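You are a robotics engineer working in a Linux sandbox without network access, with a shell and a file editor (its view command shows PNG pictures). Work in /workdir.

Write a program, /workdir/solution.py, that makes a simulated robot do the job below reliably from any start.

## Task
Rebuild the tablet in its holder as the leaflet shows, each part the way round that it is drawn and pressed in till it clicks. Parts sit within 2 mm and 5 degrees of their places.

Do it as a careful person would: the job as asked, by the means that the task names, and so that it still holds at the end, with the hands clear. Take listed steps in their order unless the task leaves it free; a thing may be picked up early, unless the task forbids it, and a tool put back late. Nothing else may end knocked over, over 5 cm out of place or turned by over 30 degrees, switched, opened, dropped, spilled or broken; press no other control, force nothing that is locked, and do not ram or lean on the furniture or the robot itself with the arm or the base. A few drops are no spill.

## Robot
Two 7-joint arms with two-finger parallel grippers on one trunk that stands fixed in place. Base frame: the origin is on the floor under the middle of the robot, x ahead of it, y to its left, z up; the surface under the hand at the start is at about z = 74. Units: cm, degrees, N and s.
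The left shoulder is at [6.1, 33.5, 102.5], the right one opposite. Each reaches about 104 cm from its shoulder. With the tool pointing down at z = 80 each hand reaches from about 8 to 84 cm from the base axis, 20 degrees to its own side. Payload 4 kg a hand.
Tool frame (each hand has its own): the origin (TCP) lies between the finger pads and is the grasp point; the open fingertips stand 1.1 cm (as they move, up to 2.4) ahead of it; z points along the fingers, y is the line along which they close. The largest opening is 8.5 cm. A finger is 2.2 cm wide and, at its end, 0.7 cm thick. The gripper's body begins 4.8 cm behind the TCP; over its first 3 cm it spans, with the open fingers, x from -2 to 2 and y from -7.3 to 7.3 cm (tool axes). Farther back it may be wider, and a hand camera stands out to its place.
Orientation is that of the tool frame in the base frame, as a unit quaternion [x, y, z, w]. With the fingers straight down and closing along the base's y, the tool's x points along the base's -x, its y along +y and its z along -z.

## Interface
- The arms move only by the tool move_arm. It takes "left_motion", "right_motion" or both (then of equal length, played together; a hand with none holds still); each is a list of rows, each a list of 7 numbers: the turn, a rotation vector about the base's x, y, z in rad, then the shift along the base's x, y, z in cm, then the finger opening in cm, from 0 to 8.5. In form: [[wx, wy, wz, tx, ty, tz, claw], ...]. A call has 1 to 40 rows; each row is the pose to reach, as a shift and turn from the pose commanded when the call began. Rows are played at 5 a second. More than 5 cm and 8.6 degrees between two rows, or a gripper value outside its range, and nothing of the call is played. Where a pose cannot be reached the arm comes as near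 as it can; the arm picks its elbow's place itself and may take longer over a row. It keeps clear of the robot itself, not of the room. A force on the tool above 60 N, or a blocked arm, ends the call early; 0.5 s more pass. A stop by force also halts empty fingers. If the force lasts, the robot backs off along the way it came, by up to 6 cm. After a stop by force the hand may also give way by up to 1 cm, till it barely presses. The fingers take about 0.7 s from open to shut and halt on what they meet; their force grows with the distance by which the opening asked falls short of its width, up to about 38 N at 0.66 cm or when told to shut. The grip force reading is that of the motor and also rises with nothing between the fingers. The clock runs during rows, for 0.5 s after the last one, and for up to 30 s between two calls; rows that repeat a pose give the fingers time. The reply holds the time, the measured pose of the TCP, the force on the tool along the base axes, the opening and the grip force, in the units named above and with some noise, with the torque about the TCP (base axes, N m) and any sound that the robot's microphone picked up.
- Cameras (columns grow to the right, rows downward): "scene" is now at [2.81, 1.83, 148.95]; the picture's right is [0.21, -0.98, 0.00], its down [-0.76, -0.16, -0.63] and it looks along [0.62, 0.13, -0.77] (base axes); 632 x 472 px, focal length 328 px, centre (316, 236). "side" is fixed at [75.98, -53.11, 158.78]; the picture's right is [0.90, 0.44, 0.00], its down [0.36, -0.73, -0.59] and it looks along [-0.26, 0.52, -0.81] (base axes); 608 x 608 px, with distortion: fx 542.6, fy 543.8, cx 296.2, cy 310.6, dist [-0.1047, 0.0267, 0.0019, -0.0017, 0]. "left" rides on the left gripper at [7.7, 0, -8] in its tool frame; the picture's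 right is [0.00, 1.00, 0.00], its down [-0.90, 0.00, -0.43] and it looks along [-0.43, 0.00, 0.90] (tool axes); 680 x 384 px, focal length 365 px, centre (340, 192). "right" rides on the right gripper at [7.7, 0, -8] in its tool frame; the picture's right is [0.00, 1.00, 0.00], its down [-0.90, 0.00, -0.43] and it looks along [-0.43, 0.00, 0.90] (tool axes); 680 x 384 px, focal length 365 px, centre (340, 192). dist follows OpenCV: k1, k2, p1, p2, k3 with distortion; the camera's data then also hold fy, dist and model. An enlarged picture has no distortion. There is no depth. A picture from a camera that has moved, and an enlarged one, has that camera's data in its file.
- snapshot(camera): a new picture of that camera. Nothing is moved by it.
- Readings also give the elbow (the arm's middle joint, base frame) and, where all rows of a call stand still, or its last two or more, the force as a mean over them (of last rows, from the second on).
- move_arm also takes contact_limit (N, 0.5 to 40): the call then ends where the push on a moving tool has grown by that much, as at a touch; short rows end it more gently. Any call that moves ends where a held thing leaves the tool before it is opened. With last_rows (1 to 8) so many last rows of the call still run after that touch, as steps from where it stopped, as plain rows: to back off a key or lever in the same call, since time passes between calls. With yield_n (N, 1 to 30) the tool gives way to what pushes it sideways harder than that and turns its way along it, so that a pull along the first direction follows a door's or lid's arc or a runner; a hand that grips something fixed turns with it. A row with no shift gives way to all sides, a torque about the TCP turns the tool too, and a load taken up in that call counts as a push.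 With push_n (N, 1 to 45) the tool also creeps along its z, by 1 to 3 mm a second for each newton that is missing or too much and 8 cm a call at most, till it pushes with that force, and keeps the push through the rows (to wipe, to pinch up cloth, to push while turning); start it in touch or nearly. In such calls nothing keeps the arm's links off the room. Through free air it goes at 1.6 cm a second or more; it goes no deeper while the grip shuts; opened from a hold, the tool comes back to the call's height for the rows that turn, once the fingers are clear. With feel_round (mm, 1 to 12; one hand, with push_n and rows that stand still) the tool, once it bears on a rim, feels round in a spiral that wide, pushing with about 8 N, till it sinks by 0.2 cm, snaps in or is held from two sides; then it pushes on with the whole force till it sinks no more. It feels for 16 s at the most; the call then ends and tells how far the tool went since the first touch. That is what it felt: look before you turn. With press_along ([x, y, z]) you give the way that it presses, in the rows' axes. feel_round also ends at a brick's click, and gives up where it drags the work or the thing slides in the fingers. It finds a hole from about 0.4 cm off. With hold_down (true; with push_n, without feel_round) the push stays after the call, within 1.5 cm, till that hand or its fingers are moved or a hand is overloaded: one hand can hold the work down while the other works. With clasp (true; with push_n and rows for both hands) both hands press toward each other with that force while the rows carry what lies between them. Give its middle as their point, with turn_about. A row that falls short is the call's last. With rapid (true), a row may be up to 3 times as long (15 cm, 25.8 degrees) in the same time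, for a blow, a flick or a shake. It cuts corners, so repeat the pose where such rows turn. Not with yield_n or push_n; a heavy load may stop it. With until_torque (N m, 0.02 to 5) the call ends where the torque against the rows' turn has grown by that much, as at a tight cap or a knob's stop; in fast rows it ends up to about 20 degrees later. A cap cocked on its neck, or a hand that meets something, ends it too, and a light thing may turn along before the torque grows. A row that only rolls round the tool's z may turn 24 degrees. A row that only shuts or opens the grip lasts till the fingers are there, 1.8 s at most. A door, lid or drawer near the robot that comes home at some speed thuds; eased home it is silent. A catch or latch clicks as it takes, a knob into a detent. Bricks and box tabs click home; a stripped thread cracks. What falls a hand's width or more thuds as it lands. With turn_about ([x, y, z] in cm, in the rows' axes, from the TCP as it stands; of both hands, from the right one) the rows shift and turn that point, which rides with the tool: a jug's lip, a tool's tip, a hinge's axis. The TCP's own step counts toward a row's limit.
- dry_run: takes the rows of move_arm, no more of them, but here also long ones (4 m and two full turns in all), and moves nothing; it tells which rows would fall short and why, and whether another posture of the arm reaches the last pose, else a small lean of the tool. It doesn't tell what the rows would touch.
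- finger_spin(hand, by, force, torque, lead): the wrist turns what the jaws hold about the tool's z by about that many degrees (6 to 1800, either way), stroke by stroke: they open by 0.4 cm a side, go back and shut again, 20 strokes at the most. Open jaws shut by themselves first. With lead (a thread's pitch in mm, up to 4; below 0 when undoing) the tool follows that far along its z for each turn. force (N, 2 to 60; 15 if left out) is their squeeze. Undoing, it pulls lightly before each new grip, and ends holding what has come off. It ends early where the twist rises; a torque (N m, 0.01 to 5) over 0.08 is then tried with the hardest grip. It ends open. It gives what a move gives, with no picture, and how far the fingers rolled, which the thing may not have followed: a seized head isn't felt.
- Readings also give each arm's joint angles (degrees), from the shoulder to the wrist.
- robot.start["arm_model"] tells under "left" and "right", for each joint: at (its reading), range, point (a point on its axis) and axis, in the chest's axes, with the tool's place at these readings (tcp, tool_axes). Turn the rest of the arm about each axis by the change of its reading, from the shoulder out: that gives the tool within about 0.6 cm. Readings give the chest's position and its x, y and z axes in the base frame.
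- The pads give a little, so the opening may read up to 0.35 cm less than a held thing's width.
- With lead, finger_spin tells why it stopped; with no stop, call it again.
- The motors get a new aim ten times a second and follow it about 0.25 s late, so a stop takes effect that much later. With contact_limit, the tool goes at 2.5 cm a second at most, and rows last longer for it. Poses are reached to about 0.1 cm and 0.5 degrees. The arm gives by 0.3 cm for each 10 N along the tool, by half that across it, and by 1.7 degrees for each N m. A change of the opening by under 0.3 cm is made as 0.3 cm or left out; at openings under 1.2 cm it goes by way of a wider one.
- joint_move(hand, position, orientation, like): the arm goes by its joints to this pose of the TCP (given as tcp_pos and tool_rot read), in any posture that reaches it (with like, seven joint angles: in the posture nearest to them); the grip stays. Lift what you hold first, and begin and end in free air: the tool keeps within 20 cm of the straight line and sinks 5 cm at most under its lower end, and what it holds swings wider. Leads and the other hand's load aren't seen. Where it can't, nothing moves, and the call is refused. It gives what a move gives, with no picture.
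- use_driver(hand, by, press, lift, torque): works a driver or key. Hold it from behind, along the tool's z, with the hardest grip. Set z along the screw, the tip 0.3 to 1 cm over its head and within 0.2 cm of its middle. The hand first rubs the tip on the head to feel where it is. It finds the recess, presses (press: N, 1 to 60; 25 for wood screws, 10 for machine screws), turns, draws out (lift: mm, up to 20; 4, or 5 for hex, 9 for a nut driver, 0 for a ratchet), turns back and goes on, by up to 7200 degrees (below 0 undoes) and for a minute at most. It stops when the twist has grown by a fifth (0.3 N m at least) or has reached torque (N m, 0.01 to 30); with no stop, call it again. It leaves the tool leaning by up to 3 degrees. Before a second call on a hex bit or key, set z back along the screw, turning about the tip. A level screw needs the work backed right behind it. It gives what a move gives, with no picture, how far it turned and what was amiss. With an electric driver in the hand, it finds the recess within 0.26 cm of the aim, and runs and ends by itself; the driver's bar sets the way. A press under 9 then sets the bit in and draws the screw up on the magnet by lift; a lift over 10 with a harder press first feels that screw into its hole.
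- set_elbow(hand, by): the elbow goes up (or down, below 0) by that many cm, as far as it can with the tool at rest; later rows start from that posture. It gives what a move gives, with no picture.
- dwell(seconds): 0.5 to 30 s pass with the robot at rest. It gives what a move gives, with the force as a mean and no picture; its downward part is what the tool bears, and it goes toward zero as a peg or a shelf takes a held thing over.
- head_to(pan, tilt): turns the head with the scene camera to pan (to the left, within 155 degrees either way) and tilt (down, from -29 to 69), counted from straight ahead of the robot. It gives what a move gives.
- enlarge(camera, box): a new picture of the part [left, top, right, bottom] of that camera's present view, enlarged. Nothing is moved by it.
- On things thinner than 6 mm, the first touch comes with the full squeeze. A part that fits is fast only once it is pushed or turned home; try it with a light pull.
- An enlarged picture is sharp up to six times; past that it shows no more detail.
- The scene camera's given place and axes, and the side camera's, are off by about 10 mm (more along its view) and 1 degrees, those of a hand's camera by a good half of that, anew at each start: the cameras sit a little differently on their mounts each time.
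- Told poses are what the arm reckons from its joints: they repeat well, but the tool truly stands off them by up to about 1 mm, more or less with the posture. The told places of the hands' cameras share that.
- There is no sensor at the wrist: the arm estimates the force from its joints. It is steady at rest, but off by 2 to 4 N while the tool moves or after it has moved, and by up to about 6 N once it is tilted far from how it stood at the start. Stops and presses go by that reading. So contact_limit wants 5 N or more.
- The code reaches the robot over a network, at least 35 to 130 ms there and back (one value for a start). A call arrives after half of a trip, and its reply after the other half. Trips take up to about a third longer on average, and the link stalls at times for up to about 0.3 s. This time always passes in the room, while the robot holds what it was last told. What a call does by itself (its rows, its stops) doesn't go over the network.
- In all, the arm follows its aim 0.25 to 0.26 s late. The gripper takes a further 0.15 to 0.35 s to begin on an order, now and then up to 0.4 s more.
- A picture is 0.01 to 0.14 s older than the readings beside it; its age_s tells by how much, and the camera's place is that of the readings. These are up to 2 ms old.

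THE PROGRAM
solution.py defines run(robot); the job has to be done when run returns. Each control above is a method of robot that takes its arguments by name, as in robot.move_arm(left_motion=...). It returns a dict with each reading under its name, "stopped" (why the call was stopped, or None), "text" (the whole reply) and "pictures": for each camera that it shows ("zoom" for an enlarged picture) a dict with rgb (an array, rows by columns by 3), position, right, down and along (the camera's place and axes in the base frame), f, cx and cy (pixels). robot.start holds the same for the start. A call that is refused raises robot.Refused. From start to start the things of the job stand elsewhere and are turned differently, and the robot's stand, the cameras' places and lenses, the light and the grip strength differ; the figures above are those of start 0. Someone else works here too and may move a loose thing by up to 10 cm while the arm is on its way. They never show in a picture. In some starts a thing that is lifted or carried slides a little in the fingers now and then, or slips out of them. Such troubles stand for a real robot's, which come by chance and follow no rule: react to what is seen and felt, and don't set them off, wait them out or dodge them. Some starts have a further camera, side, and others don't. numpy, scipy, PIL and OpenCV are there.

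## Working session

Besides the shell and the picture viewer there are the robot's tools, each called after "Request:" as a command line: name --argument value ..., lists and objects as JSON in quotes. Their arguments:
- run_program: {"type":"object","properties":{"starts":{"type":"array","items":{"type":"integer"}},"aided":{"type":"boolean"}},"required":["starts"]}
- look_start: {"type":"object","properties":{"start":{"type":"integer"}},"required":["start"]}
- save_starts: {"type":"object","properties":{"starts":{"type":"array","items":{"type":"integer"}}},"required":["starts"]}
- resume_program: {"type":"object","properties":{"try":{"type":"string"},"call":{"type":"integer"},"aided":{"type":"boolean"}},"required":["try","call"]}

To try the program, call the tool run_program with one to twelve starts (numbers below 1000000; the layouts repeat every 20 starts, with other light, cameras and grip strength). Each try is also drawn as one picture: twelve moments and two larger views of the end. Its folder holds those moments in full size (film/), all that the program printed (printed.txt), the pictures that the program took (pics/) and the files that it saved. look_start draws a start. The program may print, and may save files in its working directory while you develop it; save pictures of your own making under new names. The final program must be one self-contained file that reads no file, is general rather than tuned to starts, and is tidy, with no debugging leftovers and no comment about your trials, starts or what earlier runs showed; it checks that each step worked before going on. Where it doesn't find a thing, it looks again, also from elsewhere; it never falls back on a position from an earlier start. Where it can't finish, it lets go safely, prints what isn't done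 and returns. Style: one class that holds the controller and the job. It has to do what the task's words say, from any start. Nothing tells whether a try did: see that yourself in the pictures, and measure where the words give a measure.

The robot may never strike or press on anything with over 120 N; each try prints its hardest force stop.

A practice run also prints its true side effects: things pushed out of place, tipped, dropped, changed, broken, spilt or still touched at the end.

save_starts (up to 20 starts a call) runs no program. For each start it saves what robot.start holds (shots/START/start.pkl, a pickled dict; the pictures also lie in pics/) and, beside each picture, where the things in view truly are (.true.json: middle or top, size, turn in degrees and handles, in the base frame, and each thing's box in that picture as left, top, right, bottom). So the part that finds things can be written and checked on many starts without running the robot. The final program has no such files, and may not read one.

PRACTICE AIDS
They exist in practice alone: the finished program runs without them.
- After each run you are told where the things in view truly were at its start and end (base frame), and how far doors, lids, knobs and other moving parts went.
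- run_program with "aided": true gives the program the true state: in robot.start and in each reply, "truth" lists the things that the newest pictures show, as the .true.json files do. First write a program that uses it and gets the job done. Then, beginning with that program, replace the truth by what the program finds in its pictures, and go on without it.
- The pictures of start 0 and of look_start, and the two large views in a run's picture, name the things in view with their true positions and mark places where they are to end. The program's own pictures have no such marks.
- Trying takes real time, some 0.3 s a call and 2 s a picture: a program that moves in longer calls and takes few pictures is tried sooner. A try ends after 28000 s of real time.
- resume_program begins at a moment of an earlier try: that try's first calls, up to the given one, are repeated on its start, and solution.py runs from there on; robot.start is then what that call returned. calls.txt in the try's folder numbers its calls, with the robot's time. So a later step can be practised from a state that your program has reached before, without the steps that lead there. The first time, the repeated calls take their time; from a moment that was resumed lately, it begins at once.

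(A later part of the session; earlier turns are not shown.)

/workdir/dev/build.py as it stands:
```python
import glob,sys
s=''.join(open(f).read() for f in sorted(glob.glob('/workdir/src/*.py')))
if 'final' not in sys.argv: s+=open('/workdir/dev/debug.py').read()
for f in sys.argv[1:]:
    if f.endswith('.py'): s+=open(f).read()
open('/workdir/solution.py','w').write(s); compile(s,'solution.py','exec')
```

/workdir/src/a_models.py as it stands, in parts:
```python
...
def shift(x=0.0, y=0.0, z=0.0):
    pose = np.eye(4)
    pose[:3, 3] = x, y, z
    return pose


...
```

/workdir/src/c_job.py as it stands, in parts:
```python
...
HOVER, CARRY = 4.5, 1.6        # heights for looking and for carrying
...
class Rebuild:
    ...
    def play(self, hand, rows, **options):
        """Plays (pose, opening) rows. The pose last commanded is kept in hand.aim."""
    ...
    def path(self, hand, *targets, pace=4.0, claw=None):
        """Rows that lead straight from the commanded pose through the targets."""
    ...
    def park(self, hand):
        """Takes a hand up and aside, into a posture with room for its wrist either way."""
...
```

```bash
cd /workdir && cat src/c_job.py
```

```text
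# ---------------------------------------------------------------- the robot

DOWN = turn(y=180)
SHOULDER, WRIST, REACH = np.array([6.1, 33.5, 102.5]), 31.0, 72.5
HOME_JOINTS = [-30, 20, -25, 105, 12, 58, 70]
CORNER, ROUNDING = 0.84, 0.26  # centre and radius of a fingertip's rounded corners
HOVER, CARRY = 4.5, 1.6        # heights for looking and for carrying


def tip(width):
    """How far the fingertips stand ahead of the TCP at an opening."""
    return 2.4 - 5.715 + np.sqrt(5.715 ** 2 - ((width - 1.4) / 2) ** 2)


def tips_at(height, spin, lean, width, offset=CORNER):
    """A tool pose with the fingertips' lowest corner at a height over the origin, `offset` beside it."""
    side = 1 if lean >= 0 else -1
    return (turn(z=spin) @ shift(side * offset, 0, height + ROUNDING) @ turn(y=lean) @ DOWN
            @ shift(side * CORNER, 0, ROUNDING - tip(width)))


class Setback(Exception):
    """A step went wrong; it may be tried again."""


class Rebuild:
    """The controller of both arms, and the job."""

    def __init__(self, robot):
        self.robot, self.reply = robot, robot.start
        self.hands = [self.new_hand("left", 1), self.new_hand("right", -1)]
        self.poses = {}   # the tablet, and the things in it that take other parts
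        self.loose = {}   # for each kind of part, where such parts were last seen lying
        self.done = []    # the steps that are finished

    def new_hand(self, name, side):
        hand = Record(name=name, side=side, shoulder=SHOULDER * [1, side, 1], claw=8.5, eye=np.eye(4), parked=False)
        hand.aim = self.tool(hand)
        hand.mount = inverse(hand.aim) @ self.told_camera(self.reply["pictures"][name])
        return hand

    # ------------------------------------------------------------ moving

    def tool(self, hand):
        pose = shift(*self.reply[hand.name + "_tcp_pos"])
        pose[:3, :3] = Rotation.from_quat(self.reply[hand.name + "_tool_rot"]).as_matrix()
        return pose

    def width(self, hand):
        return self.reply[hand.name + "_grip_width"]

    def force(self, hand):
        return np.array(self.reply[hand.name + "_force"])

    @staticmethod
    def posture(hand, pose):
        """A tool pose as position, swing from straight down and spin, and the spin as the wrist has it."""
        axis = np.cross([0, 0, -1], pose[:3, 2])
        swing = axis * np.degrees(np.arccos(np.clip(-pose[2, 2], -1, 1))) / max(norm(axis), 1e-9)
        arm = pose[:3, 3] - WRIST * pose[:3, 2] - hand.shoulder
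        bearing = np.degrees(np.arctan2(arm[1], arm[0]))
        wrist = (hand.side * (yaw_of(turn(*-swing) @ pose @ DOWN) - bearing) + 25) % 360 - 25
        return np.r_[pose[:3, 3], swing, bearing + hand.side * wrist], wrist

    def reaches(self, hand, pose):
        return (norm(pose[:3, 3] - WRIST * pose[:3, 2] - hand.shoulder) <= REACH
                and 5 <= self.posture(hand, pose)[1] <= 305)

    def play(self, hand, rows, **options):
        """Plays (pose, opening) rows. The pose last commanded is kept in hand.aim."""
        hand.parked = False
        for first in range(0, len(rows), 40):
            motion = [[*Rotation.from_matrix((pose @ inverse(hand.aim))[:3, :3]).as_rotvec().tolist(),
                       *(pose[:3, 3] - hand.aim[:3, 3]).tolist(), float(claw)] for pose, claw in rows[first:first + 40]]
            self.reply = self.robot.move_arm(**{hand.name + "_motion": motion}, **options)
            hand.aim, hand.claw = rows[first:first + 40][-1]
            miss = to_vector(inverse(hand.aim) @ self.tool(hand))
            astray = (norm(miss[:3]) > 0.6 or norm(miss[3:]) > 2) and norm(self.force(hand)) < 6
            if self.reply["stopped"] or astray or "short" in self.reply["text"]:
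                hand.aim = self.tool(hand)
                raise Setback(f"the {hand.name} arm stopped: {self.reply['stopped'] or 'out of reach'}")

    def path(self, hand, *targets, pace=4.0, claw=None):
        """Rows that lead straight from the commanded pose through the targets."""
        rows, here = [], self.posture(hand, hand.aim)[0]
        for target in targets:
            way = self.posture(hand, target)[0] - here
            count = int(max(norm(way[:3]) / pace, np.hypot(norm(way[3:6]), way[6]) / 7.5)) + 1
            for k in range(1, count + 1):
                at = here + way * k / count
                rows.append((from_vector(at[:6]) @ turn(z=at[6]) @ DOWN, hand.claw if claw is None else claw))
            here = here + way
        return rows

    def move(self, hand, *targets, pace=4.0, claw=None, rest=1, **options):
        rows = self.path(hand, *targets, pace=pace, claw=claw)
        self.play(hand, rows + rows[-1:] * rest, **options)

    def travel(self, hand, target, claw=None):
        """Takes an empty hand to a pose: up first, across, then down."""
        for other in self.hands:
            if other is not hand:
                self.park(other)
        safe = self.floor + HOVER + 2
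        rise, drop = (max(0.0, safe - pose[2, 3]) for pose in (hand.aim, target))
        rows = self.path(hand, shift(z=rise) @ hand.aim) if rise > 1 else []
        ways = [shift(z=rise) @ hand.aim] * (rise > 1) + [shift(z=drop) @ target] * (drop > 1) + [target]
        rows += self.path(hand, *ways, claw=claw)[len(rows):]
        self.play(hand, rows + rows[-1:])

    def park(self, hand):
        """Takes a hand up and aside, into a posture with room for its wrist either way."""
        if hand.parked:
            return
        home = shift(40, 44 * hand.side, 102) @ turn(z=90 * hand.side) @ DOWN
        if hand.aim[2, 3] < 96:
            self.move(hand, shift(z=3) @ hand.aim, home)
        self.reply = self.robot.joint_move(hand=hand.name, position=home[:3, 3].tolist(), like=HOME_JOINTS,
                                           orientation=Rotation.from_matrix(home[:3, :3]).as_quat().tolist())
        hand.aim, hand.parked = home, True

    def leaned(self, hand, pose, pivot, least=0):
        """The pose, tipped about a point towards the shoulder just so far that the arm reaches it."""
        away = np.r_[pivot[:2] - hand.shoulder[:2], 0]
        axis = np.cross(away, [0, 0, 1]) / norm(away)
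        for angle in range(least, 62, 2):
            tipped = shift(*pivot) @ turn(*axis * angle) @ shift(*-pivot) @ pose
            if self.reaches(hand, tipped):
                return tipped
        raise Setback("a place is out of reach")

    def nearer_hand(self, place):
        return min(self.hands, key=lambda hand: norm(place - hand.shoulder))

    # ------------------------------------------------------------ looking

    @property
    def floor(self):
        return self.poses[TABLET.name][2, 3] if self.poses else 76.0

    @staticmethod
    def told_camera(picture):
        pose = shift(*picture["position"])
        axes = np.array([picture["right"], picture["down"], picture["along"]]).T
        pose[:3, :3] = Rotation.from_matrix(axes).as_matrix()
        return pose

    def look(self, hand, thing=None, pose=None, margin=0.6):
        """A picture from a hand's camera, enlarged on a thing if one is given, with the fingers masked."""
        if thing is None:
            picture = self.robot.snapshot(camera=hand.name)["pictures"][hand.name]
        else:
            plain = self.robot.start["pictures"][hand.name]
            size = np.array(plain["rgb"].shape[1::-1], float)
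            whole = Record(pose=self.tool(hand) @ hand.mount @ hand.eye, f=plain["f"], centre=size / 2)
            corners = [(u * (thing.half[0] + margin), v * (thing.half[1] + margin), 0.2)
                       for u in (-1, 1) for v in (-1, 1)]
            pixels = np.clip(project(whole, carry_points(pose, corners)), 0, size)
            half = size / 2 * np.clip(max(np.ptp(pixels, axis=0) / size), 1 / 6, 1)
            middle = np.clip((pixels.min(0) + pixels.max(0)) / 2, half, size - half)
            frame = np.r_[middle - half, middle + half].tolist()
            picture = self.robot.enlarge(camera=hand.name, box=frame)["pictures"]["zoom"]
        told = self.told_camera(picture)
        view = Record(rgb=np.asarray(picture["rgb"], np.float32), told=told, pose=told @ hand.eye, f=picture["f"],
                      centre=np.array([picture["cx"], picture["cy"]]), tool=told @ inverse(hand.mount))
        view.clear = np.zeros(view.rgb.shape[:2], np.float32)
        view.clear[4:-4, 4:-4] = 1
        gap = max(self.width(hand), 0) / 2
        for side in (-1, 1):
            finger = [(x * wide, side * y, tip(2 * gap) + 0.1 - back) for x in (-1, 1)
                      for back, wide, thick in ((0, 1.2, 0.9), (3.7, 1.3, 1.9), (5.5, 2.0, 4.0))
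                      for y in (gap - 0.05, gap + thick)]
            hull = cv2.convexHull(project(view, carry_points(view.tool, finger)).astype(np.int32))
            cv2.fillConvexPoly(view.clear, hull, 0)
        return view

    def view_from_above(self, hand, place, distance, spin=None, lean=0):
        """Brings a hand's camera over a place, and takes a picture."""
        camera = hand.mount @ hand.eye
        pose = (shift(*place) @ turn(z=hand.side * 180 if spin is None else spin) @ DOWN
                @ shift(*-camera[:3, 3] + distance * np.array([0.25, 0, -0.97])))
        self.travel(hand, self.leaned(hand, pose, place, lean), claw=8.5)
        return self.look(hand)

    # ------------------------------------------------------------ the tablet and the cameras

    def find_tablet(self):
        for place in np.array([(60, 6, 76), (60, 24, 76), (60, -16, 76), (46, 4, 76)], float):
            view = self.view_from_above(self.nearer_hand(place), place, 36)
            score, pose = search([view], TABLET.shapes, place, 22)[0]
            if score > 0.4:
                self.poses[TABLET.name] = pose
                return
        raise Setback("the tablet is not to be seen")

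    def calibrate(self, hand):
        """Finds how a hand's camera really sits, from views of the empty tablet and a touch of its floor."""
        sightings, tablet = [], self.poses[TABLET.name]
        for spin, lean in ((180, 0), (250, 0), (180, 24), (100, 0), (30, 0)):
            view = self.view_from_above(hand, tablet[:3, 3], 22, hand.side * spin, lean)
            guess = search([view], TABLET.shapes, tablet[:3, 3], 4)[0][1]
            fits = [fit([view], TABLET.edges, at_height(view, guess, guess[2, 3] + rise), 0.5, [1, 1, 1, 1, 1, 2])
                    for rise in np.arange(-2, 2.1, 0.5)]
            pose, match = max(fits, key=lambda entry: entry[1])
            if match > 0.5:
                sightings.append((view.told, inverse(view.pose) @ pose))
                tablet = self.solve_eye(hand, sightings, tablet)
        if len(sightings) < 3:
            raise Setback("the tablet's marks are not to be seen")
        touch = self.pressing_pose(hand, tablet @ shift(-3.1 * hand.side, -2.5), 0)
        self.travel(hand, shift(z=1) @ touch, claw=0.5)
        self.move(hand, shift(z=-0.6) @ touch, pace=0.25)
        felt = tablet[2, 3] + self.tool(hand)[2, 3] - touch[2, 3]
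        if felt - tablet[2, 3] < -0.45:
            felt = None
        self.move(hand, shift(z=HOVER) @ touch)
        self.poses[TABLET.name] = self.solve_eye(hand, sightings, tablet, felt)

    @staticmethod
    def solve_eye(hand, sightings, tablet, floor=None):
        def misfit(values):
            eye, pose = from_vector(values[:6]), shift(*values[6:9]) @ turn(z=values[9])
            errors = [to_vector(inverse(pose) @ told @ eye @ seen) / [0.04, 0.04, 0.05, 0.2, 0.2, 0.07]
                      for told, seen in sightings]
            return np.r_[np.ravel(errors), values[:6], 0 if floor is None else (values[8] - floor) / 0.01]

        values = least_squares(misfit, np.r_[to_vector(hand.eye), tablet[:3, 3], yaw_of(tablet)], loss="soft_l1").x
        hand.eye = from_vector(values[:6])
        return shift(*values[6:9]) @ turn(z=values[9])

    def refresh(self, hand, base):
        """Where a thing that takes parts is, as this hand sees it in its present posture."""
        edges = base.edges
        for thing, into, seat in self.done:
            if into is base:
                edges = edges[outside(thing.shapes[0], edges[:, :2] - seat[:2, 3]) > 0.1]
        view = self.look(hand, base, self.poses[base.name])
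        pose, match = fit([view], edges, self.poses[base.name], 0.25, [0.1, 0.1, 0.04, 0, 0, 0.1])
        return pose if match > 0.3 and norm(pose[:3, 3] - self.poses[base.name][:3, 3]) < 0.3 else self.poses[base.name]

    # ------------------------------------------------------------ finding parts

    def missing(self, thing):
        needed = sum(step[0] is thing for step in STEPS) - sum(step[0] is thing for step in self.done)
        return needed - len(self.loose.setdefault(thing.name, []))

    def survey(self, place, things):
        """Looks round a place for things, and notes where they lie."""
        hand, place = self.nearer_hand(place), np.r_[place[:2], self.floor + PEDESTAL]
        wide = self.view_from_above(hand, place, 32)
        for thing in things:
            taken = self.loose.setdefault(thing.name, []) + [
                self.poses[base.name] @ seat for other, base, seat in self.done if other is thing]
            for score, guess in search([wide], thing.shapes, place, 17, thing.span)[:4]:
                if score < 0.3 or not self.missing(thing):
                    break
                if any(norm(guess[:2, 3] - pose[:2, 3]) < thing.half.min() for pose in taken):
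                    continue
                view = self.look(hand, thing, guess, 1.0)
                fits = [fit([view], thing.edges, at_height(view, guess, self.floor + level), 0.6, [1, 1, 0.1, 0, 0, 8])
                        for level in (PEDESTAL, (MAT + TABLE) / 2, 0.3)]
                pose, match = max(fits, key=lambda entry: entry[1] + 0.03 * (entry is fits[0]))
                if match > 0.72:
                    self.loose[thing.name].append(pose)

    def survey_table(self):
        tablet = self.poses[TABLET.name]
        things = list({step[0].name: step[0] for step in STEPS if step[0] is not COVER}.values())
        for u, large in ((26, False), (-26, True)):
            self.survey(carry_points(tablet, (u, -2, 0)), [t for t in things if (t.half.max() > 3) == large])

    def find(self, thing, last_seen=None):
        """Where a part of this kind lies; looks for it if that is not known."""
        tablet = self.poses[TABLET.name]
        side = -1 if thing.half.max() > 3 else 1
        places = [] if last_seen is None else [last_seen]
        places += [carry_points(tablet, (side * u, v, 0)) for u, v in (
            (26, -2), (34, -10), (18, -12), (34, 6), (18, 4), (0, -4), (0, -18), (46, -4), (-22, -4))]
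        for place in places:
            if self.loose.get(thing.name):
                break
            self.survey(place, [thing])
        if not self.loose.get(thing.name):
            raise Setback("it is not to be seen")
        return self.loose[thing.name].pop(0)

    def measure(self, hand, thing, pose, over):
        """A lying part's exact pose, from two pictures; the hand ends `over` it."""
        inward = np.r_[hand.shoulder[:2] - pose[:2, 3], 0]
        views, rays = [], []
        for stand in (shift(*7 * inward / norm(inward)) @ over, over):
            self.travel(hand, stand)
            views.append(self.look(hand, thing, pose, 1.0))
            pose, match = fit(views[-1:], thing.edges, pose, 0.9, [1, 1, 0, 0, 0, 5])
            if match < 0.55:
                raise Setback("it does not lie where it was seen")
            rays.append((pose[:3, 3] - views[-1].pose[:3, 3], views[-1].pose[:3, 3]))
        (first, start), (second, end) = rays
        far = np.linalg.lstsq(np.c_[second, -first], start - end, rcond=None)[0][0]
        pose[:3, 3] = end + far * second
        pose, match = fit(views, thing.edges, pose, 0.15, [0.3, 0.3, 0.3, 0, 0, 2])
        if match < 0.6:
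            raise Setback("it does not lie flat where it was seen")
        for level in self.floor + np.array([PEDESTAL, MAT, TABLE]):
            if abs(pose[2, 3] - level) < 0.15:
                pose = at_height(views[-1], pose, (pose[2, 3] + level) / 2)
        return pose

    # ------------------------------------------------------------ handling parts

    def plan(self, thing, pose, goal, steepest):
        """The hand and grip that take a part from its pose to the goal with the least lean, or None."""
        plans = []
        turns = range(0, 360, max(thing.span, 90))
        for hand, axis, flip, twin in itertools.product(self.hands, thing.across, (0, 180), turns):
            spin, width = flip + 90 * (axis == "u"), 2 * thing.half["uv".index(axis)]
            for lean in sorted(range(-steepest // 4 * 2, steepest + 1, 2), key=abs):
                offset = min(CORNER, 0.09 / np.tan(np.radians(max(abs(lean), 1))))
                grip = tips_at(thing.low, spin, lean, width, offset)
                ends = [shift(z=HOVER) @ end @ grip for end in (pose @ turn(z=twin), goal)]
                if all(self.reaches(hand, end) for end in ends):
                    wrists = [self.posture(hand, end)[1] for end in ends]
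                    cost = (max(lean, -2 * lean) + 2 * hand.parked + 0.02 * abs(wrists[0] - wrists[1])
                            + 0.03 * max(0, 30 - min(wrists)) + 0.03 * max(0, max(wrists) - 270))
                    plans.append(Record(cost=cost, hand=hand, grip=grip, width=width, twin=turn(z=twin)))
                    break
        return min(plans, key=lambda plan: plan.cost, default=None)

    def pick(self, thing, pose, plan):
        """Grips a lying part and lifts it. Gives its pose in the tool's frame."""
        hand, pose = plan.hand, pose @ plan.twin
        self.travel(hand, shift(z=HOVER) @ pose @ plan.grip, claw=plan.width + 1.0)
        pose = self.measure(hand, thing, pose, shift(z=HOVER) @ pose @ plan.grip)
        grasp = pose @ plan.grip
        self.move(hand, shift(z=1.5) @ grasp, rest=0)
        self.move(hand, grasp, pace=0.4)
        self.move(hand, grasp, claw=plan.width - 0.3, rest=3)
        view = self.look(hand, thing, pose)
        pose, match = fit([view], thing.edges, pose, 0.3, [0.2, 0.2, 0, 0, 0, 3])
        if match < 0.5 or abs(self.width(hand) - plan.width) > 0.25:
            raise Setback("the grip missed it")
        self.move(hand, shift(z=max(1, self.floor + CARRY - pose[2, 3])) @ grasp, pace=0.7, rest=0)
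        return inverse(view.tool) @ pose

    def in_hand(self, hand, thing, held):
        """Checks that a part is still held as it was. Gives its present pose in the tool's frame."""
        view = self.look(hand, thing, self.tool(hand) @ held)
        pose, match = fit([view], thing.edges, view.tool @ held, 0.4, [0.2, 0.2, 0, 0, 0, 2])
        if match < 0.5:
            raise Setback("it slipped in the fingers")
        return inverse(view.tool) @ pose

    def set_down(self, plan, thing, held, goal, base=None):
        """Carries a held part over the goal, lowers it and lets go. With a base the goal is a place in that."""
        hand = plan.hand
        place = goal if base is None else self.poses[base.name] @ goal
        height = max(self.floor, place[2, 3]) + CARRY
        self.move(hand, levelled(hand.aim @ held, height) @ inverse(held), levelled(place, height) @ inverse(held),
                  pace=3.0, rest=2)
        held = self.in_hand(hand, thing, held)
        if base is not None:
            place = self.refresh(hand, base) @ goal
        target = place @ inverse(held)
        self.move(hand, shift(z=0.5) @ target, pace=0.5)
        self.move(hand, shift(z=-0.05) @ target, pace=0.15)
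        self.move(hand, hand.aim, claw=plan.width + 0.35, rest=3)
        self.move(hand, shift(z=0.8) @ target, pace=0.3, rest=0)
        self.move(hand, shift(z=HOVER) @ target)
        return place

    def pressing_pose(self, hand, frame, top):
        """The pose in which a hand's shut fingertips touch the height `top` over a frame's origin."""
        poses = [(max(lean, -2 * lean) + 0.02 * abs(self.posture(hand, pose)[1] - self.posture(hand, hand.aim)[1]), pose)
                 for lean in range(-12, 41, 2) for spin in range(0, 360, 90)
                 for pose in [frame @ tips_at(top, spin, lean, 0.5, CORNER if lean == 0 else 0)]
                 if self.reaches(hand, shift(z=HOVER) @ pose)]
        if not poses:
            raise Setback("a place is out of reach")
        return min(poses, key=lambda entry: entry[0])[1]

    def press(self, hand, frame, top):
        """Presses on a spot with shut fingertips, harder and harder. Tells whether it clicked."""
        touch = self.pressing_pose(hand, frame, top)
        self.travel(hand, shift(z=HOVER) @ touch, claw=0.5)
        self.move(hand, shift(z=0.5) @ touch, pace=2, rest=2)
        rest, clicked = self.force(hand)[2], False
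        for depth in np.arange(0.4, 4, 0.4):
            self.move(hand, shift(z=-depth) @ touch, pace=0.3, rest=0)
            clicked = "snap" in self.reply["text"] or "click" in self.reply["text"]
            if clicked or abs(self.force(hand)[2] - rest) > 42:
                break
        self.move(hand, shift(z=0.5) @ touch, pace=0.6, rest=0)
        self.move(hand, shift(z=HOVER) @ touch)
        return clicked

    def check(self, hand, thing, place):
        """How far a part lies from a place: sideways in cm, and turned in degrees."""
        pose, match = fit([self.look(hand, thing, place)], thing.edges, place, 0.5, [0.3, 0.3, 0, 0, 0, 4])
        error = to_vector(inverse(place) @ pose)
        return (norm(error[:2]), abs(error[5]), pose) if match > 0.5 else (np.inf, np.inf, place)

    # ------------------------------------------------------------ the job

    def fit_part(self, thing, base, seat):
        goal = shift(z=DETENT) @ seat
        pose = self.find(thing)
        plan = self.plan(thing, pose, self.poses[base.name] @ goal, 24)
        if plan is None:
            raise Setback("it is out of reach")
        place = self.set_down(plan, thing, self.pick(thing, pose, plan), goal, base)
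        off, turned, pose = self.check(plan.hand, thing, place)
        if not any(self.press(plan.hand, place @ shift(*spot), thing.height) for spot in thing.presses):
            raise Setback("it does not click in")
        off, turned, pose = self.check(plan.hand, thing, shift(z=-DETENT) @ place)
        self.poses[thing.name] = pose

    def run(self):
        for hand in self.hands:
            self.park(hand)
        self.find_tablet()
        for hand in self.hands:
            self.calibrate(hand)
        self.survey_table()
        for step in STEPS[:14]:
            try:
                self.fit_part(*step)
            except Setback as trouble:
                print(f"{step[0].name}: {trouble}")
                for hand in self.hands:
                    if not hand.parked:
                        self.move(hand, hand.aim, claw=min(8.5, self.width(hand) + 0.6), rest=3)
                        self.move(hand, shift(z=4) @ hand.aim)
            self.done.append(step)
        for hand in self.hands:
            self.park(hand)


def run(robot):
    Rebuild(robot).run()
```

```bash
cd /workdir && cat runs/015_start4/log.txt | cut -c1-220; cat runs/015_start4/printed.txt | tail -20; python3 dev/views.py 15 3 0.8 0-5
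```

```text
  21.8       ['view_from_above'] l err [0.06 0.03 0.1 ] F [ 1.8 -2.9  0.5] w 8.51 0.2 q [ 24  46  -6  41   4  93 -28]
  21.8 tablet [ 59.32  -2.81  76.    -0.    -0.   -90.  ]
  25.1       ['view_from_above'] l err [-0.02  0.07  0.01] F [ 2.4 -1.   2. ] w 8.51 0.0 q [ 33  50  -5  57   4  73 -37]
  29.4       ['view_from_above'] l err [0.06 0.07 0.05] F [ 3.4 -0.3  3. ] w 8.51 0.1 q [  40   54   10   49   -9   77 -102]
  34.2       ['view_from_above'] l err [ 0.04  0.04 -0.03] F [2.6 0.8 2.8] w 8.51 0.0 q [ 32  34  -5 103  10  20 -45]
  39.0       ['view_from_above'] l err [-0.02 -0.03 -0.03] F [ 1.9 -1.3  1.9] w 8.51 0.0 q [ 20  54 -30  56  25  75  34]
  42.9       ['view_from_above'] l err [-0.01 -0.   -0.07] F [ 1.4 -3.2  2.4] w 8.51 0.0 q [ 19  62 -42  44  36  83 104]
  42.9   solve [-0.39 -0.42 -0.96 -0.31  0.65 -0.89] [ 59.89  -2.97  75.85   0.     0.   -89.88] None
  42.9 real 28.34468173980713 cpu 8.895349789 views 6
  File "solution.py", line 858, in run
    try: _run(robot)
         ~~~~^^^^^^^
  File "solution.py", line 795, in run
    Rebuild(robot).run()
    ~~~~~~~~~~~~~~~~~~^^
  File "solution.py", line 778, in run
    self.calibrate(hand)
    ~~~~~~~~~~~~~~^^^^^^
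  File "solution.py", line 808, in f
    try: r = orig(self, *a, **k)
             ~~~~^^^^^^^^^^^^^^^
  File "solution.py", line 567, in calibrate
    self.travel(hand, shift(z=1) @ touch, claw=0.5)
    ~~~~~~~~~~~^^^^^^^^^^^^^^^^^^^^^^^^^^^^^^^^^^^^
  File "solution.py", line 463, in travel
    ways = [shift(z=rise) @ hand.aim] * (rise > 1) + [shift(z=drop) @ target] * (drop > 1) + [target]
                                                     ~~~~~~~~~~~~~~~~~~~~~~~~~^~~~~~~~~~~~
TypeError: can't multiply sequence by non-int of type 'numpy.bool'
```

View /workdir/dev/a.png

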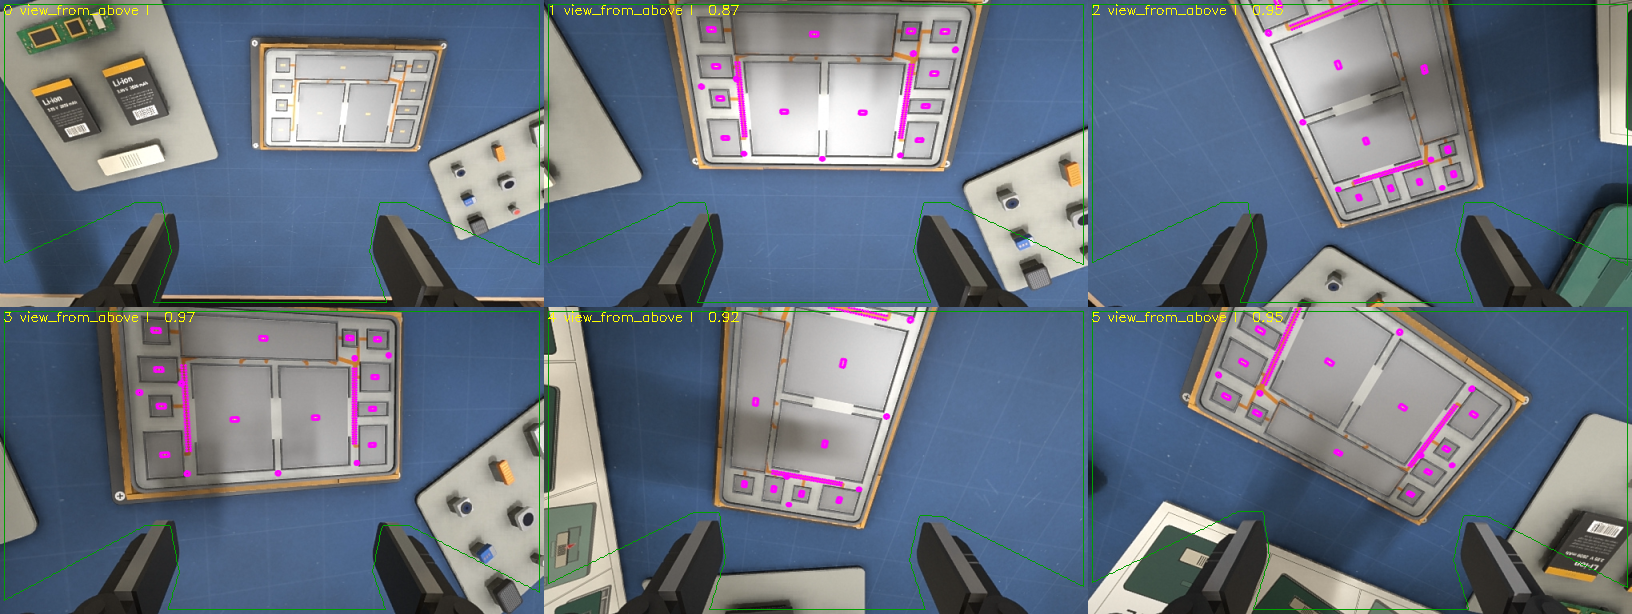

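```bash
cd /workdir && python3 - <<'E'
s=open('src/c_job.py').read()
old=s[s.index("        safe = self.floor + HOVER + 2\n"):s.index("    def park(self, hand):")]
new='''        safe = self.floor + HOVER + 2
        up, down = ([shift(z=safe - pose[2, 3]) @ pose] if pose[2, 3] < safe - 1 else [] for pose in (hand.aim, target))
        rows = self.path(hand, *up)
        rows += self.path(hand, *up, *down, target, claw=claw)[len(rows):]
        self.play(hand, rows + rows[-1:])

'''
s=s.replace(old,new)
s=s.replace("((0, 1.2, 0.9), (3.7, 1.3, 1.9), (5.5, 2.0, 4.0))","((0, 1.2, 0.9), (3.7, 1.3, 1.7), (7.0, 1.5, 3.0))")
open('src/c_job.py','w').write(s)
E
python3 dev/build.py
```

```text
(no output)
```

Request:
run_program --starts '[4]' --aided true

```text
start 4: the program ran to its end; ended at 591 s after 457 calls; force stops 0; side effects: none; picture: runs/016_start4/film.png
truly, at the start (base frame, cm): main board middle [67.8, 30.0, 75.7], turned -75.0 degrees; large camera middle [50.1, -20.5, 75.8], turned -62.0 degrees; small camera middle [51.1, -33.0, 75.8], turned -62.0 degrees; card reader middle [58.8, -34.9, 75.7], turned 34.0 degrees; vibration motor middle [43.4, -31.1, 75.7], turned -57.0 degrees; headphone socket middle [45.3, -23.4, 75.8], turned -56.0 degrees; charging board middle [46.3, -35.8, 75.7], turned -57.0 degrees; antenna module middle [53.0, -25.3, 75.7], turned 31.0 degrees; loudspeaker middle [40.5, -26.3, 75.8], turned -58.0 degrees; loudspeaker middle [49.2, -40.6, 75.8], turned -56.0 degrees; tablet battery middle [58.2, 32.3, 75.7], turned -74.0 degrees; tablet battery middle [60.7, 23.1, 75.7], turned -73.0 degrees; wide shield middle [55.9, -30.1, 75.7], turned 32.0 degrees; small shield middle [54.0, -37.8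, 75.7], turned -62.0 degrees; back cover middle [77.6, -30.0, 77.0], turned -116.0 degrees; camera window middle [48.2, -28.2, 75.7], turned -61.0 degrees
truly, at the end (base frame, cm): main board middle [64.2, -2.2, 76.2], turned -90.0 degrees; large camera middle [64.4, 5.0, 76.3], turned -1.0 degrees; small camera middle [64.5, -9.0, 76.2], turned -1.0 degrees; card reader middle [61.9, 5.0, 76.2], turned 90.0 degrees; vibration motor middle [59.5, 5.0, 76.2], turned -59.0 degrees; headphone socket middle [64.4, -11.4, 76.4], turned -90.0 degrees; charging board middle [61.6, -11.2, 76.2], turned -90.0 degrees; antenna module middle [59.1, -11.0, 76.2], turned 88.0 degrees; loudspeaker middle [56.2, 5.0, 76.3], turned -90.0 degrees; loudspeaker middle [56.2, -11.0, 76.3], turned -90.0 degrees; tablet battery middle [58.5, 0.1, 76.3], turned -91.0 degrees; tablet battery middle [58.5, -6.1, 76.2], turned -90.0 degrees; wide shield middle [64.2, 0.4, 76.3], turned 90.0 degrees; small shield middle [64.2, -3.6, 76.3], turned -91.0 degrees; back cover middle [77.6, -30.0, 77.0], turned -116.0 degrees; camera window middle [48.2, -28.2, 75.7], turned -62.0 degrees
headphone socket: it does not click in
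```

```bash
cd /workdir && grep -v "^ *[0-9.]*  *\['" runs/016_start4/log.txt | cut -c1-260
```

```text
  21.8 tablet [ 59.32  -2.81  76.    -0.    -0.   -90.  ]
  43.3   solve [-0.34 -0.21 -1.01  0.2   0.64 -0.81] [ 59.88  -2.98  75.91   0.     0.   -89.87] None
  50.0   solve [-0.34 -0.18 -1.08  0.2   0.63 -0.79] [ 59.88  -2.98  75.99   0.     0.   -89.9 ] 75.98774408157752
  50.0       res [ 0.03 -0.    0.01  0.01 -0.02 -0.05]
  50.0       res [-0.01  0.   -0.03  0.35 -0.19  0.03]
  50.0       res [-0.02 -0.02  0.04  0.1   0.02  0.01]
  50.0       res [ 0.01  0.   -0.1   0.16  0.97  0.25]
  50.0       res [ 0.    0.01  0.01 -0.09 -0.1  -0.33]
  50.0 eye left [-0.34 -0.18 -1.08  0.2   0.63 -0.79] tablet [ 59.88  -2.98  75.99   0.     0.   -89.9 ]
  75.4   solve [ 0.31 -0.42  0.21  0.09 -0.32  0.26] [ 59.94  -3.01  76.04  -0.    -0.   -90.37] None
  82.2   solve [ 0.31 -0.45  0.28  0.09 -0.33  0.27] [ 59.94  -3.01  75.97  -0.    -0.   -90.38] 75.96774408157751
  82.2       res [-0.   -0.02  0.01  0.22  0.07 -0.05]
  82.2       res [ 0.   -0.01 -0.04 -0.02  0.03  0.05]
  82.2       res [ 0.    0.02  0.02 -0.14  0.01 -0.09]
  82.2       res [-0.02  0.   -0.01 -0.09  0.16  0.12]
  82.2       res [ 0.02  0.01  0.03  0.36 -0.12 -0.01]
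  82.2 eye right [ 0.31 -0.45  0.28  0.09 -0.33  0.27] tablet [ 59.94  -3.01  75.97  -0.    -0.   -90.38]
  87.8 survey [ 57.77 -29.    75.97] {'wide shield': [[55.85, -30.02, 75.49, 31.36]], 'small shield': [[53.9, -37.69, 75.51, 117.76]], 'large camera': [[50.49, -20.58, 76.19, 28.12]], 'small camera': [[51.04, -32.88, 75.51, 28.05]], 'vibration motor': [[43.38,
 114.2 survey [58.12 23.   75.97] {'main board': [], 'battery': [[58.14, 32.34, 75.46, -73.51], [60.67, 23.06, 75.55, -73.22]], 'white plate': [[51.33, 25.49, 75.53, 106.1]]}
 121.8 survey [58.12 23.   75.97] {'main board': []}
 125.2 survey [50.17 31.05 75.97] {'main board': []}
 129.1 survey [48.06 15.07 75.97] {'main board': []}
 133.3 survey [66.17 30.95 75.97] {'main board': [[67.74, 29.91, 75.47, -74.75]]}
 133.3 PLAN main board ('left', 'cost 0.3', 'w', np.float64(2.6), 'post', array([ 0.  , -0.  ,  0.  , 89.62]))
 141.0   measured [ 67.64  29.97  75.53  -0.    -0.   -74.64] z-floor -0.44 match 0.96
 146.9   held [ 0.17 -0.12  0.06  0.02 -0.14  0.04] match 0.95 w 2.61
 150.3   slid [ 0.    0.   -0.   -0.   -0.    0.02] match 0.95
 150.3   refresh [-0.02 -0.08  0.    0.   -0.    0.11] match 0.82
 157.4   CHECK [-0.05  0.01  0.   -0.    0.    0.1 ] match 0.97
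 164.4    text: ['heard: snap']
 167.0   PRESS True
 167.0   CHECK [-0.02  0.03 -0.    0.   -0.    0.45] match 0.97
 167.0 PLAN wide shield ('right', 'cost 2.6', 'w', np.float64(2.0), 'post', array([ -0.  ,  -0.  ,  -0.  , -89.83]))
 176.8   measured [  55.78  -30.05   75.52   -0.     -0.   -148.78] z-floor -0.45 match 0.98
 182.4   held [-0.12 -0.   -0.03  0.06 -0.24 -0.12] match 0.98 w 2.01
 185.8   slid [ 0.    0.    0.    0.   -0.   -0.09] match 1.00
 185.8   refresh [ 0.08 -0.01 -0.02  0.    0.   -0.09] match 0.67
 193.2   CHECK [-0.01 -0.07  0.   -0.   -0.   -0.61] match 1.00
 201.6    text: ['heard: snap']
 204.3   PRESS True
 204.3   CHECK [-0.03 -0.03  0.   -0.   -0.   -0.08] match 0.99
 204.3 PLAN small shield ('right', 'cost 1.2', 'w', np.float64(2.0), 'post', array([ -0.  ,  -0.  ,  -0.  , -89.83]))
 209.6   measured [ 53.86 -37.79  75.5   -0.    -0.   -62.36] z-floor -0.47 match 0.89
 215.1   held [ 0.04  0.01 -0.03 -0.15 -0.03  0.31] match 1.00 w 2.01
 218.7   slid [ 0.    0.    0.   -0.   -0.    0.06] match 0.93
 218.7   refresh [ 0.08 -0.06 -0.04  0.    0.   -0.08] match 0.72
 225.8   CHECK [ 0.01 -0.03  0.   -0.   -0.   -0.81] match 1.00
 232.3    text: ['heard: snap']
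 234.6   PRESS True
 234.6   CHECK [-0.02  0.03  0.    0.   -0.   -1.01] match 1.00
 234.6 PLAN large camera ('right', 'cost 0.9', 'w', np.float64(1.4), 'post', array([   0.  ,    0.  ,    0.  , -180.38]))
 242.2   measured [  50.06  -20.44   75.5     0.     -0.   -152.08] z-floor -0.47 match 0.89
 247.7   held [ 0.    0.12  0.04  0.11 -0.12 -0.13] match 0.86 w 1.39
 250.9   slid [-0.   -0.    0.   -0.   -0.   -0.27] match 0.90
 250.9   refresh [-0.11 -0.09 -0.02  0.    0.    0.01] match 0.95
 258.5   CHECK [-0.03 -0.12  0.    0.    0.   -0.38] match 0.92
 265.8    text: ['heard: snap']
 268.1   PRESS True
 268.1   CHECK [-0.04 -0.03  0.    0.    0.   -0.34] match 0.87
 268.1 PLAN small camera ('right', 'cost 0.8', 'w', np.float64(1.0), 'post', array([   0.  ,    0.  ,    0.  , -180.38]))
 273.8   measured [  51.03  -32.92   75.52    0.      0.   -152.46] z-floor -0.45 match 0.97
 279.5   held [ 0.    0.09  0.02  0.06 -0.14  0.34] match 0.89 w 0.99
 282.6   slid [-0.    0.    0.   -0.   -0.   -0.13] match 0.89
 282.6   refresh [-0.11 -0.04 -0.02  0.   -0.   -0.  ] match 0.97
 289.8   CHECK [-0.06 -0.06  0.   -0.   -0.   -0.43] match 0.88
 295.8    text: ['heard: snap']
 298.1   PRESS True
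 298.1   CHECK [-0.05  0.04  0.    0.    0.   -0.71] match 0.84
 298.1 PLAN vibration motor ('right', 'cost 0.6', 'w', np.float64(1.2), 'post', array([   0.  ,    0.  ,    0.  , -180.38]))
 303.1   measured [ 43.28 -31.01  75.51   0.    -0.   -90.  ] z-floor -0.46 match 1.00
 308.6   held [ 0.    0.11  0.01  0.12 -0.09 -0.2 ] match 0.90 w 1.16
 312.5   slid [-0.    0.01  0.    0.    0.   -0.  ] match 0.86
 312.5   refresh [-0.11 -0.13  0.02  0.    0.    0.04] match 0.98
 319.4   CHECK [-0.04 -0.04 -0.    0.   -0.   -0.  ] match 0.99
 324.8    text: ['heard: snap']
 327.2   PRESS True
 327.2   CHECK [-0.01 -0.04 -0.    0.    0.   -0.  ] match 0.97
 327.2 PLAN card reader ('right', 'cost 0.4', 'w', np.float64(1.43), 'post', array([ -0.  ,   0.  ,   0.  , -90.38]))
 332.5   measured [  58.65  -34.87   75.52   -0.     -0.   -146.33] z-floor -0.45 match 0.91
 338.1   held [-0.08  0.    0.03 -0.02 -0.05 -0.43] match 0.90 w 1.39
 342.1   slid [-0.01 -0.   -0.    0.    0.   -0.1 ] match 0.91
 342.1   refresh [-0.05 -0.18 -0.01  0.   -0.    0.02] match 0.85
 349.2   CHECK [ 0.07 -0.02  0.   -0.   -0.   -0.08] match 0.96
 354.9    text: ['heard: snap']
 357.2   PRESS True
 357.2   CHECK [ 0.06  0.04  0.   -0.   -0.   -0.19] match 0.96
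 357.2 PLAN antenna ('right', 'cost 0.9', 'w', np.float64(0.9), 'post', array([ -0.  ,   0.  ,   0.  , -90.38]))
 362.2   measured [  52.85  -25.26   75.47    0.     -0.   -150.18] z-floor -0.49 match 0.91
 368.1   held [-0.07 -0.    0.04 -0.11 -0.22 -0.55] match 1.00 w 0.92
 371.1   slid [ 0.   -0.   -0.    0.    0.    0.03] match 0.98
 371.1   refresh [ 0.04 -0.07  0.02 -0.   -0.    0.01] match 0.96
 378.3   CHECK [-0.04 -0.03  0.   -0.   -0.    0.14] match 1.00
 382.9    text: ['heard: snap']
 385.0   PRESS True
 385.0   CHECK [-0.05  0.03  0.   -0.   -0.   -1.46] match 0.99
 385.0 PLAN charging board ('right', 'cost 1.2', 'w', np.float64(2.0), 'post', array([ -0.  ,   0.  ,   0.  , -90.38]))
 389.7   measured [ 46.2  -35.89  75.45   0.     0.   -57.39] z-floor -0.52 match 0.91
 395.8   held [ 0.09  0.04 -0.01 -0.14 -0.11  0.73] match 0.83 w 1.95
 398.9   slid [-0.01 -0.04  0.    0.   -0.    0.57] match 0.79
 398.9   refresh [-0.01 -0.07  0.01 -0.    0.    0.02] match 0.94
 406.0   CHECK [-0.04 -0.01 -0.   -0.    0.    0.62] match 0.93
 411.9    text: ['heard: snap']
 414.8   PRESS True
 414.8   CHECK [-0.04  0.05 -0.    0.    0.    0.32] match 0.92
 414.8 PLAN headphone socket ('right', 'cost 0.8', 'w', np.float64(1.6), 'post', array([   0.  ,    0.  ,    0.  , -180.38]))
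 419.7   measured [ 45.17 -23.34  75.48   0.    -0.   -56.81] z-floor -0.48 match 0.92
 425.2   held [ 0.    0.1   0.03  0.06 -0.16 -0.65] match 1.00 w 1.58
 428.0   slid [-0.    0.01  0.    0.    0.    0.13] match 0.98
 428.0   refresh [-0.08 -0.05 -0.03  0.   -0.    0.02] match 0.99
 434.8   CHECK [-0.02 -0.07 -0.    0.    0.    0.35] match 0.97
 447.6   PRESS False
 450.6 PLAN loudspeaker ('right', 'cost 1.2', 'w', np.float64(2.2), 'post', array([   0.  ,    0.  ,    0.  , -180.38]))
 455.4   measured [ 40.38 -26.23  75.51   0.    -0.   -58.5 ] z-floor -0.46 match 0.91
 461.2   held [ 0.    0.11  0.03 -0.17  0.07 -0.16] match 0.93 w 2.21
 464.7   slid [ 0.  0. -0.  0. -0. -0.] match 0.94
 464.7   refresh [-0.05 -0.08  0.01 -0.   -0.   -0.02] match 0.90
 471.8   CHECK [-0.01 -0.09 -0.    0.    0.   -0.18] match 0.95
 482.6    text: ['heard: snap']
 485.7   PRESS True
 485.7   CHECK [-0.04  0.01 -0.    0.   -0.   -0.26] match 0.96
 485.7 PLAN loudspeaker ('right', 'cost 1.4', 'w', np.float64(2.2), 'post', array([   0.  ,    0.  ,    0.  , -180.38]))
 491.5   measured [ 49.04 -40.62  75.54   0.    -0.   -56.12] z-floor -0.43 match 0.87
 497.0   held [ 0.    0.12  0.02 -0.16  0.15 -0.33] match 0.97 w 2.21
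 500.4   slid [ 0.   -0.01 -0.    0.   -0.   -0.05] match 0.95
 500.4   refresh [-0.11  0.01 -0.01  0.   -0.    0.02] match 0.90
 507.4   CHECK [-0.   -0.08 -0.    0.    0.   -0.07] match 0.86
 515.9    text: ['heard: snap']
 518.6   PRESS True
 518.6   CHECK [ 0.01  0.02 -0.    0.   -0.    0.18] match 0.95
 518.6 PLAN battery ('left', 'cost 2.3', 'w', np.float64(5.42), 'post', array([  0.  ,   0.  ,   0.  , 179.62]))
 530.4   measured [ 58.09  32.32  75.51  -0.    -0.   -73.49] z-floor -0.46 match 0.95
 536.2   held [ 0.11  0.11 -0.04 -0.16  0.24  0.14] match 0.96 w 5.41
 539.5   slid [-0.   -0.    0.    0.    0.    0.03] match 0.93
 539.5   refresh [-0.08 -0.08  0.02  0.    0.    0.15] match 0.85
 546.4   CHECK [-0.02 -0.06 -0.    0.    0.   -0.55] match 0.92
 553.9    text: ['heard: snap']
 555.2    text: ['heard: pop']
 556.4   PRESS True
 556.4   CHECK [ 0.02 -0.03  0.   -0.    0.   -0.42] match 0.90
 556.4 PLAN battery ('left', 'cost 0.2', 'w', np.float64(5.42), 'post', array([  0.  ,   0.  ,   0.  , 179.62]))
 561.1   measured [ 60.6   23.07  75.49   0.    -0.   -73.22] z-floor -0.48 match 0.96
 566.7   held [ 0.11  0.08  0.08 -0.12  0.35  0.1 ] match 0.93 w 5.41
 569.9   slid [ 0.   -0.    0.   -0.    0.   -0.01] match 0.92
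 569.9   refresh [-0.04 -0.13  0.03  0.    0.    0.2 ] match 0.85
 577.0   CHECK [ 0.06 -0.   -0.    0.   -0.   -0.23] match 0.93
 583.5    text: ['heard: snap']
 585.8   PRESS True
 585.8   CHECK [ 0.01  0.02 -0.    0.    0.   -0.13] match 0.85
 591.4 real 514.6154329776764 cpu 56.861791755 views 130
```

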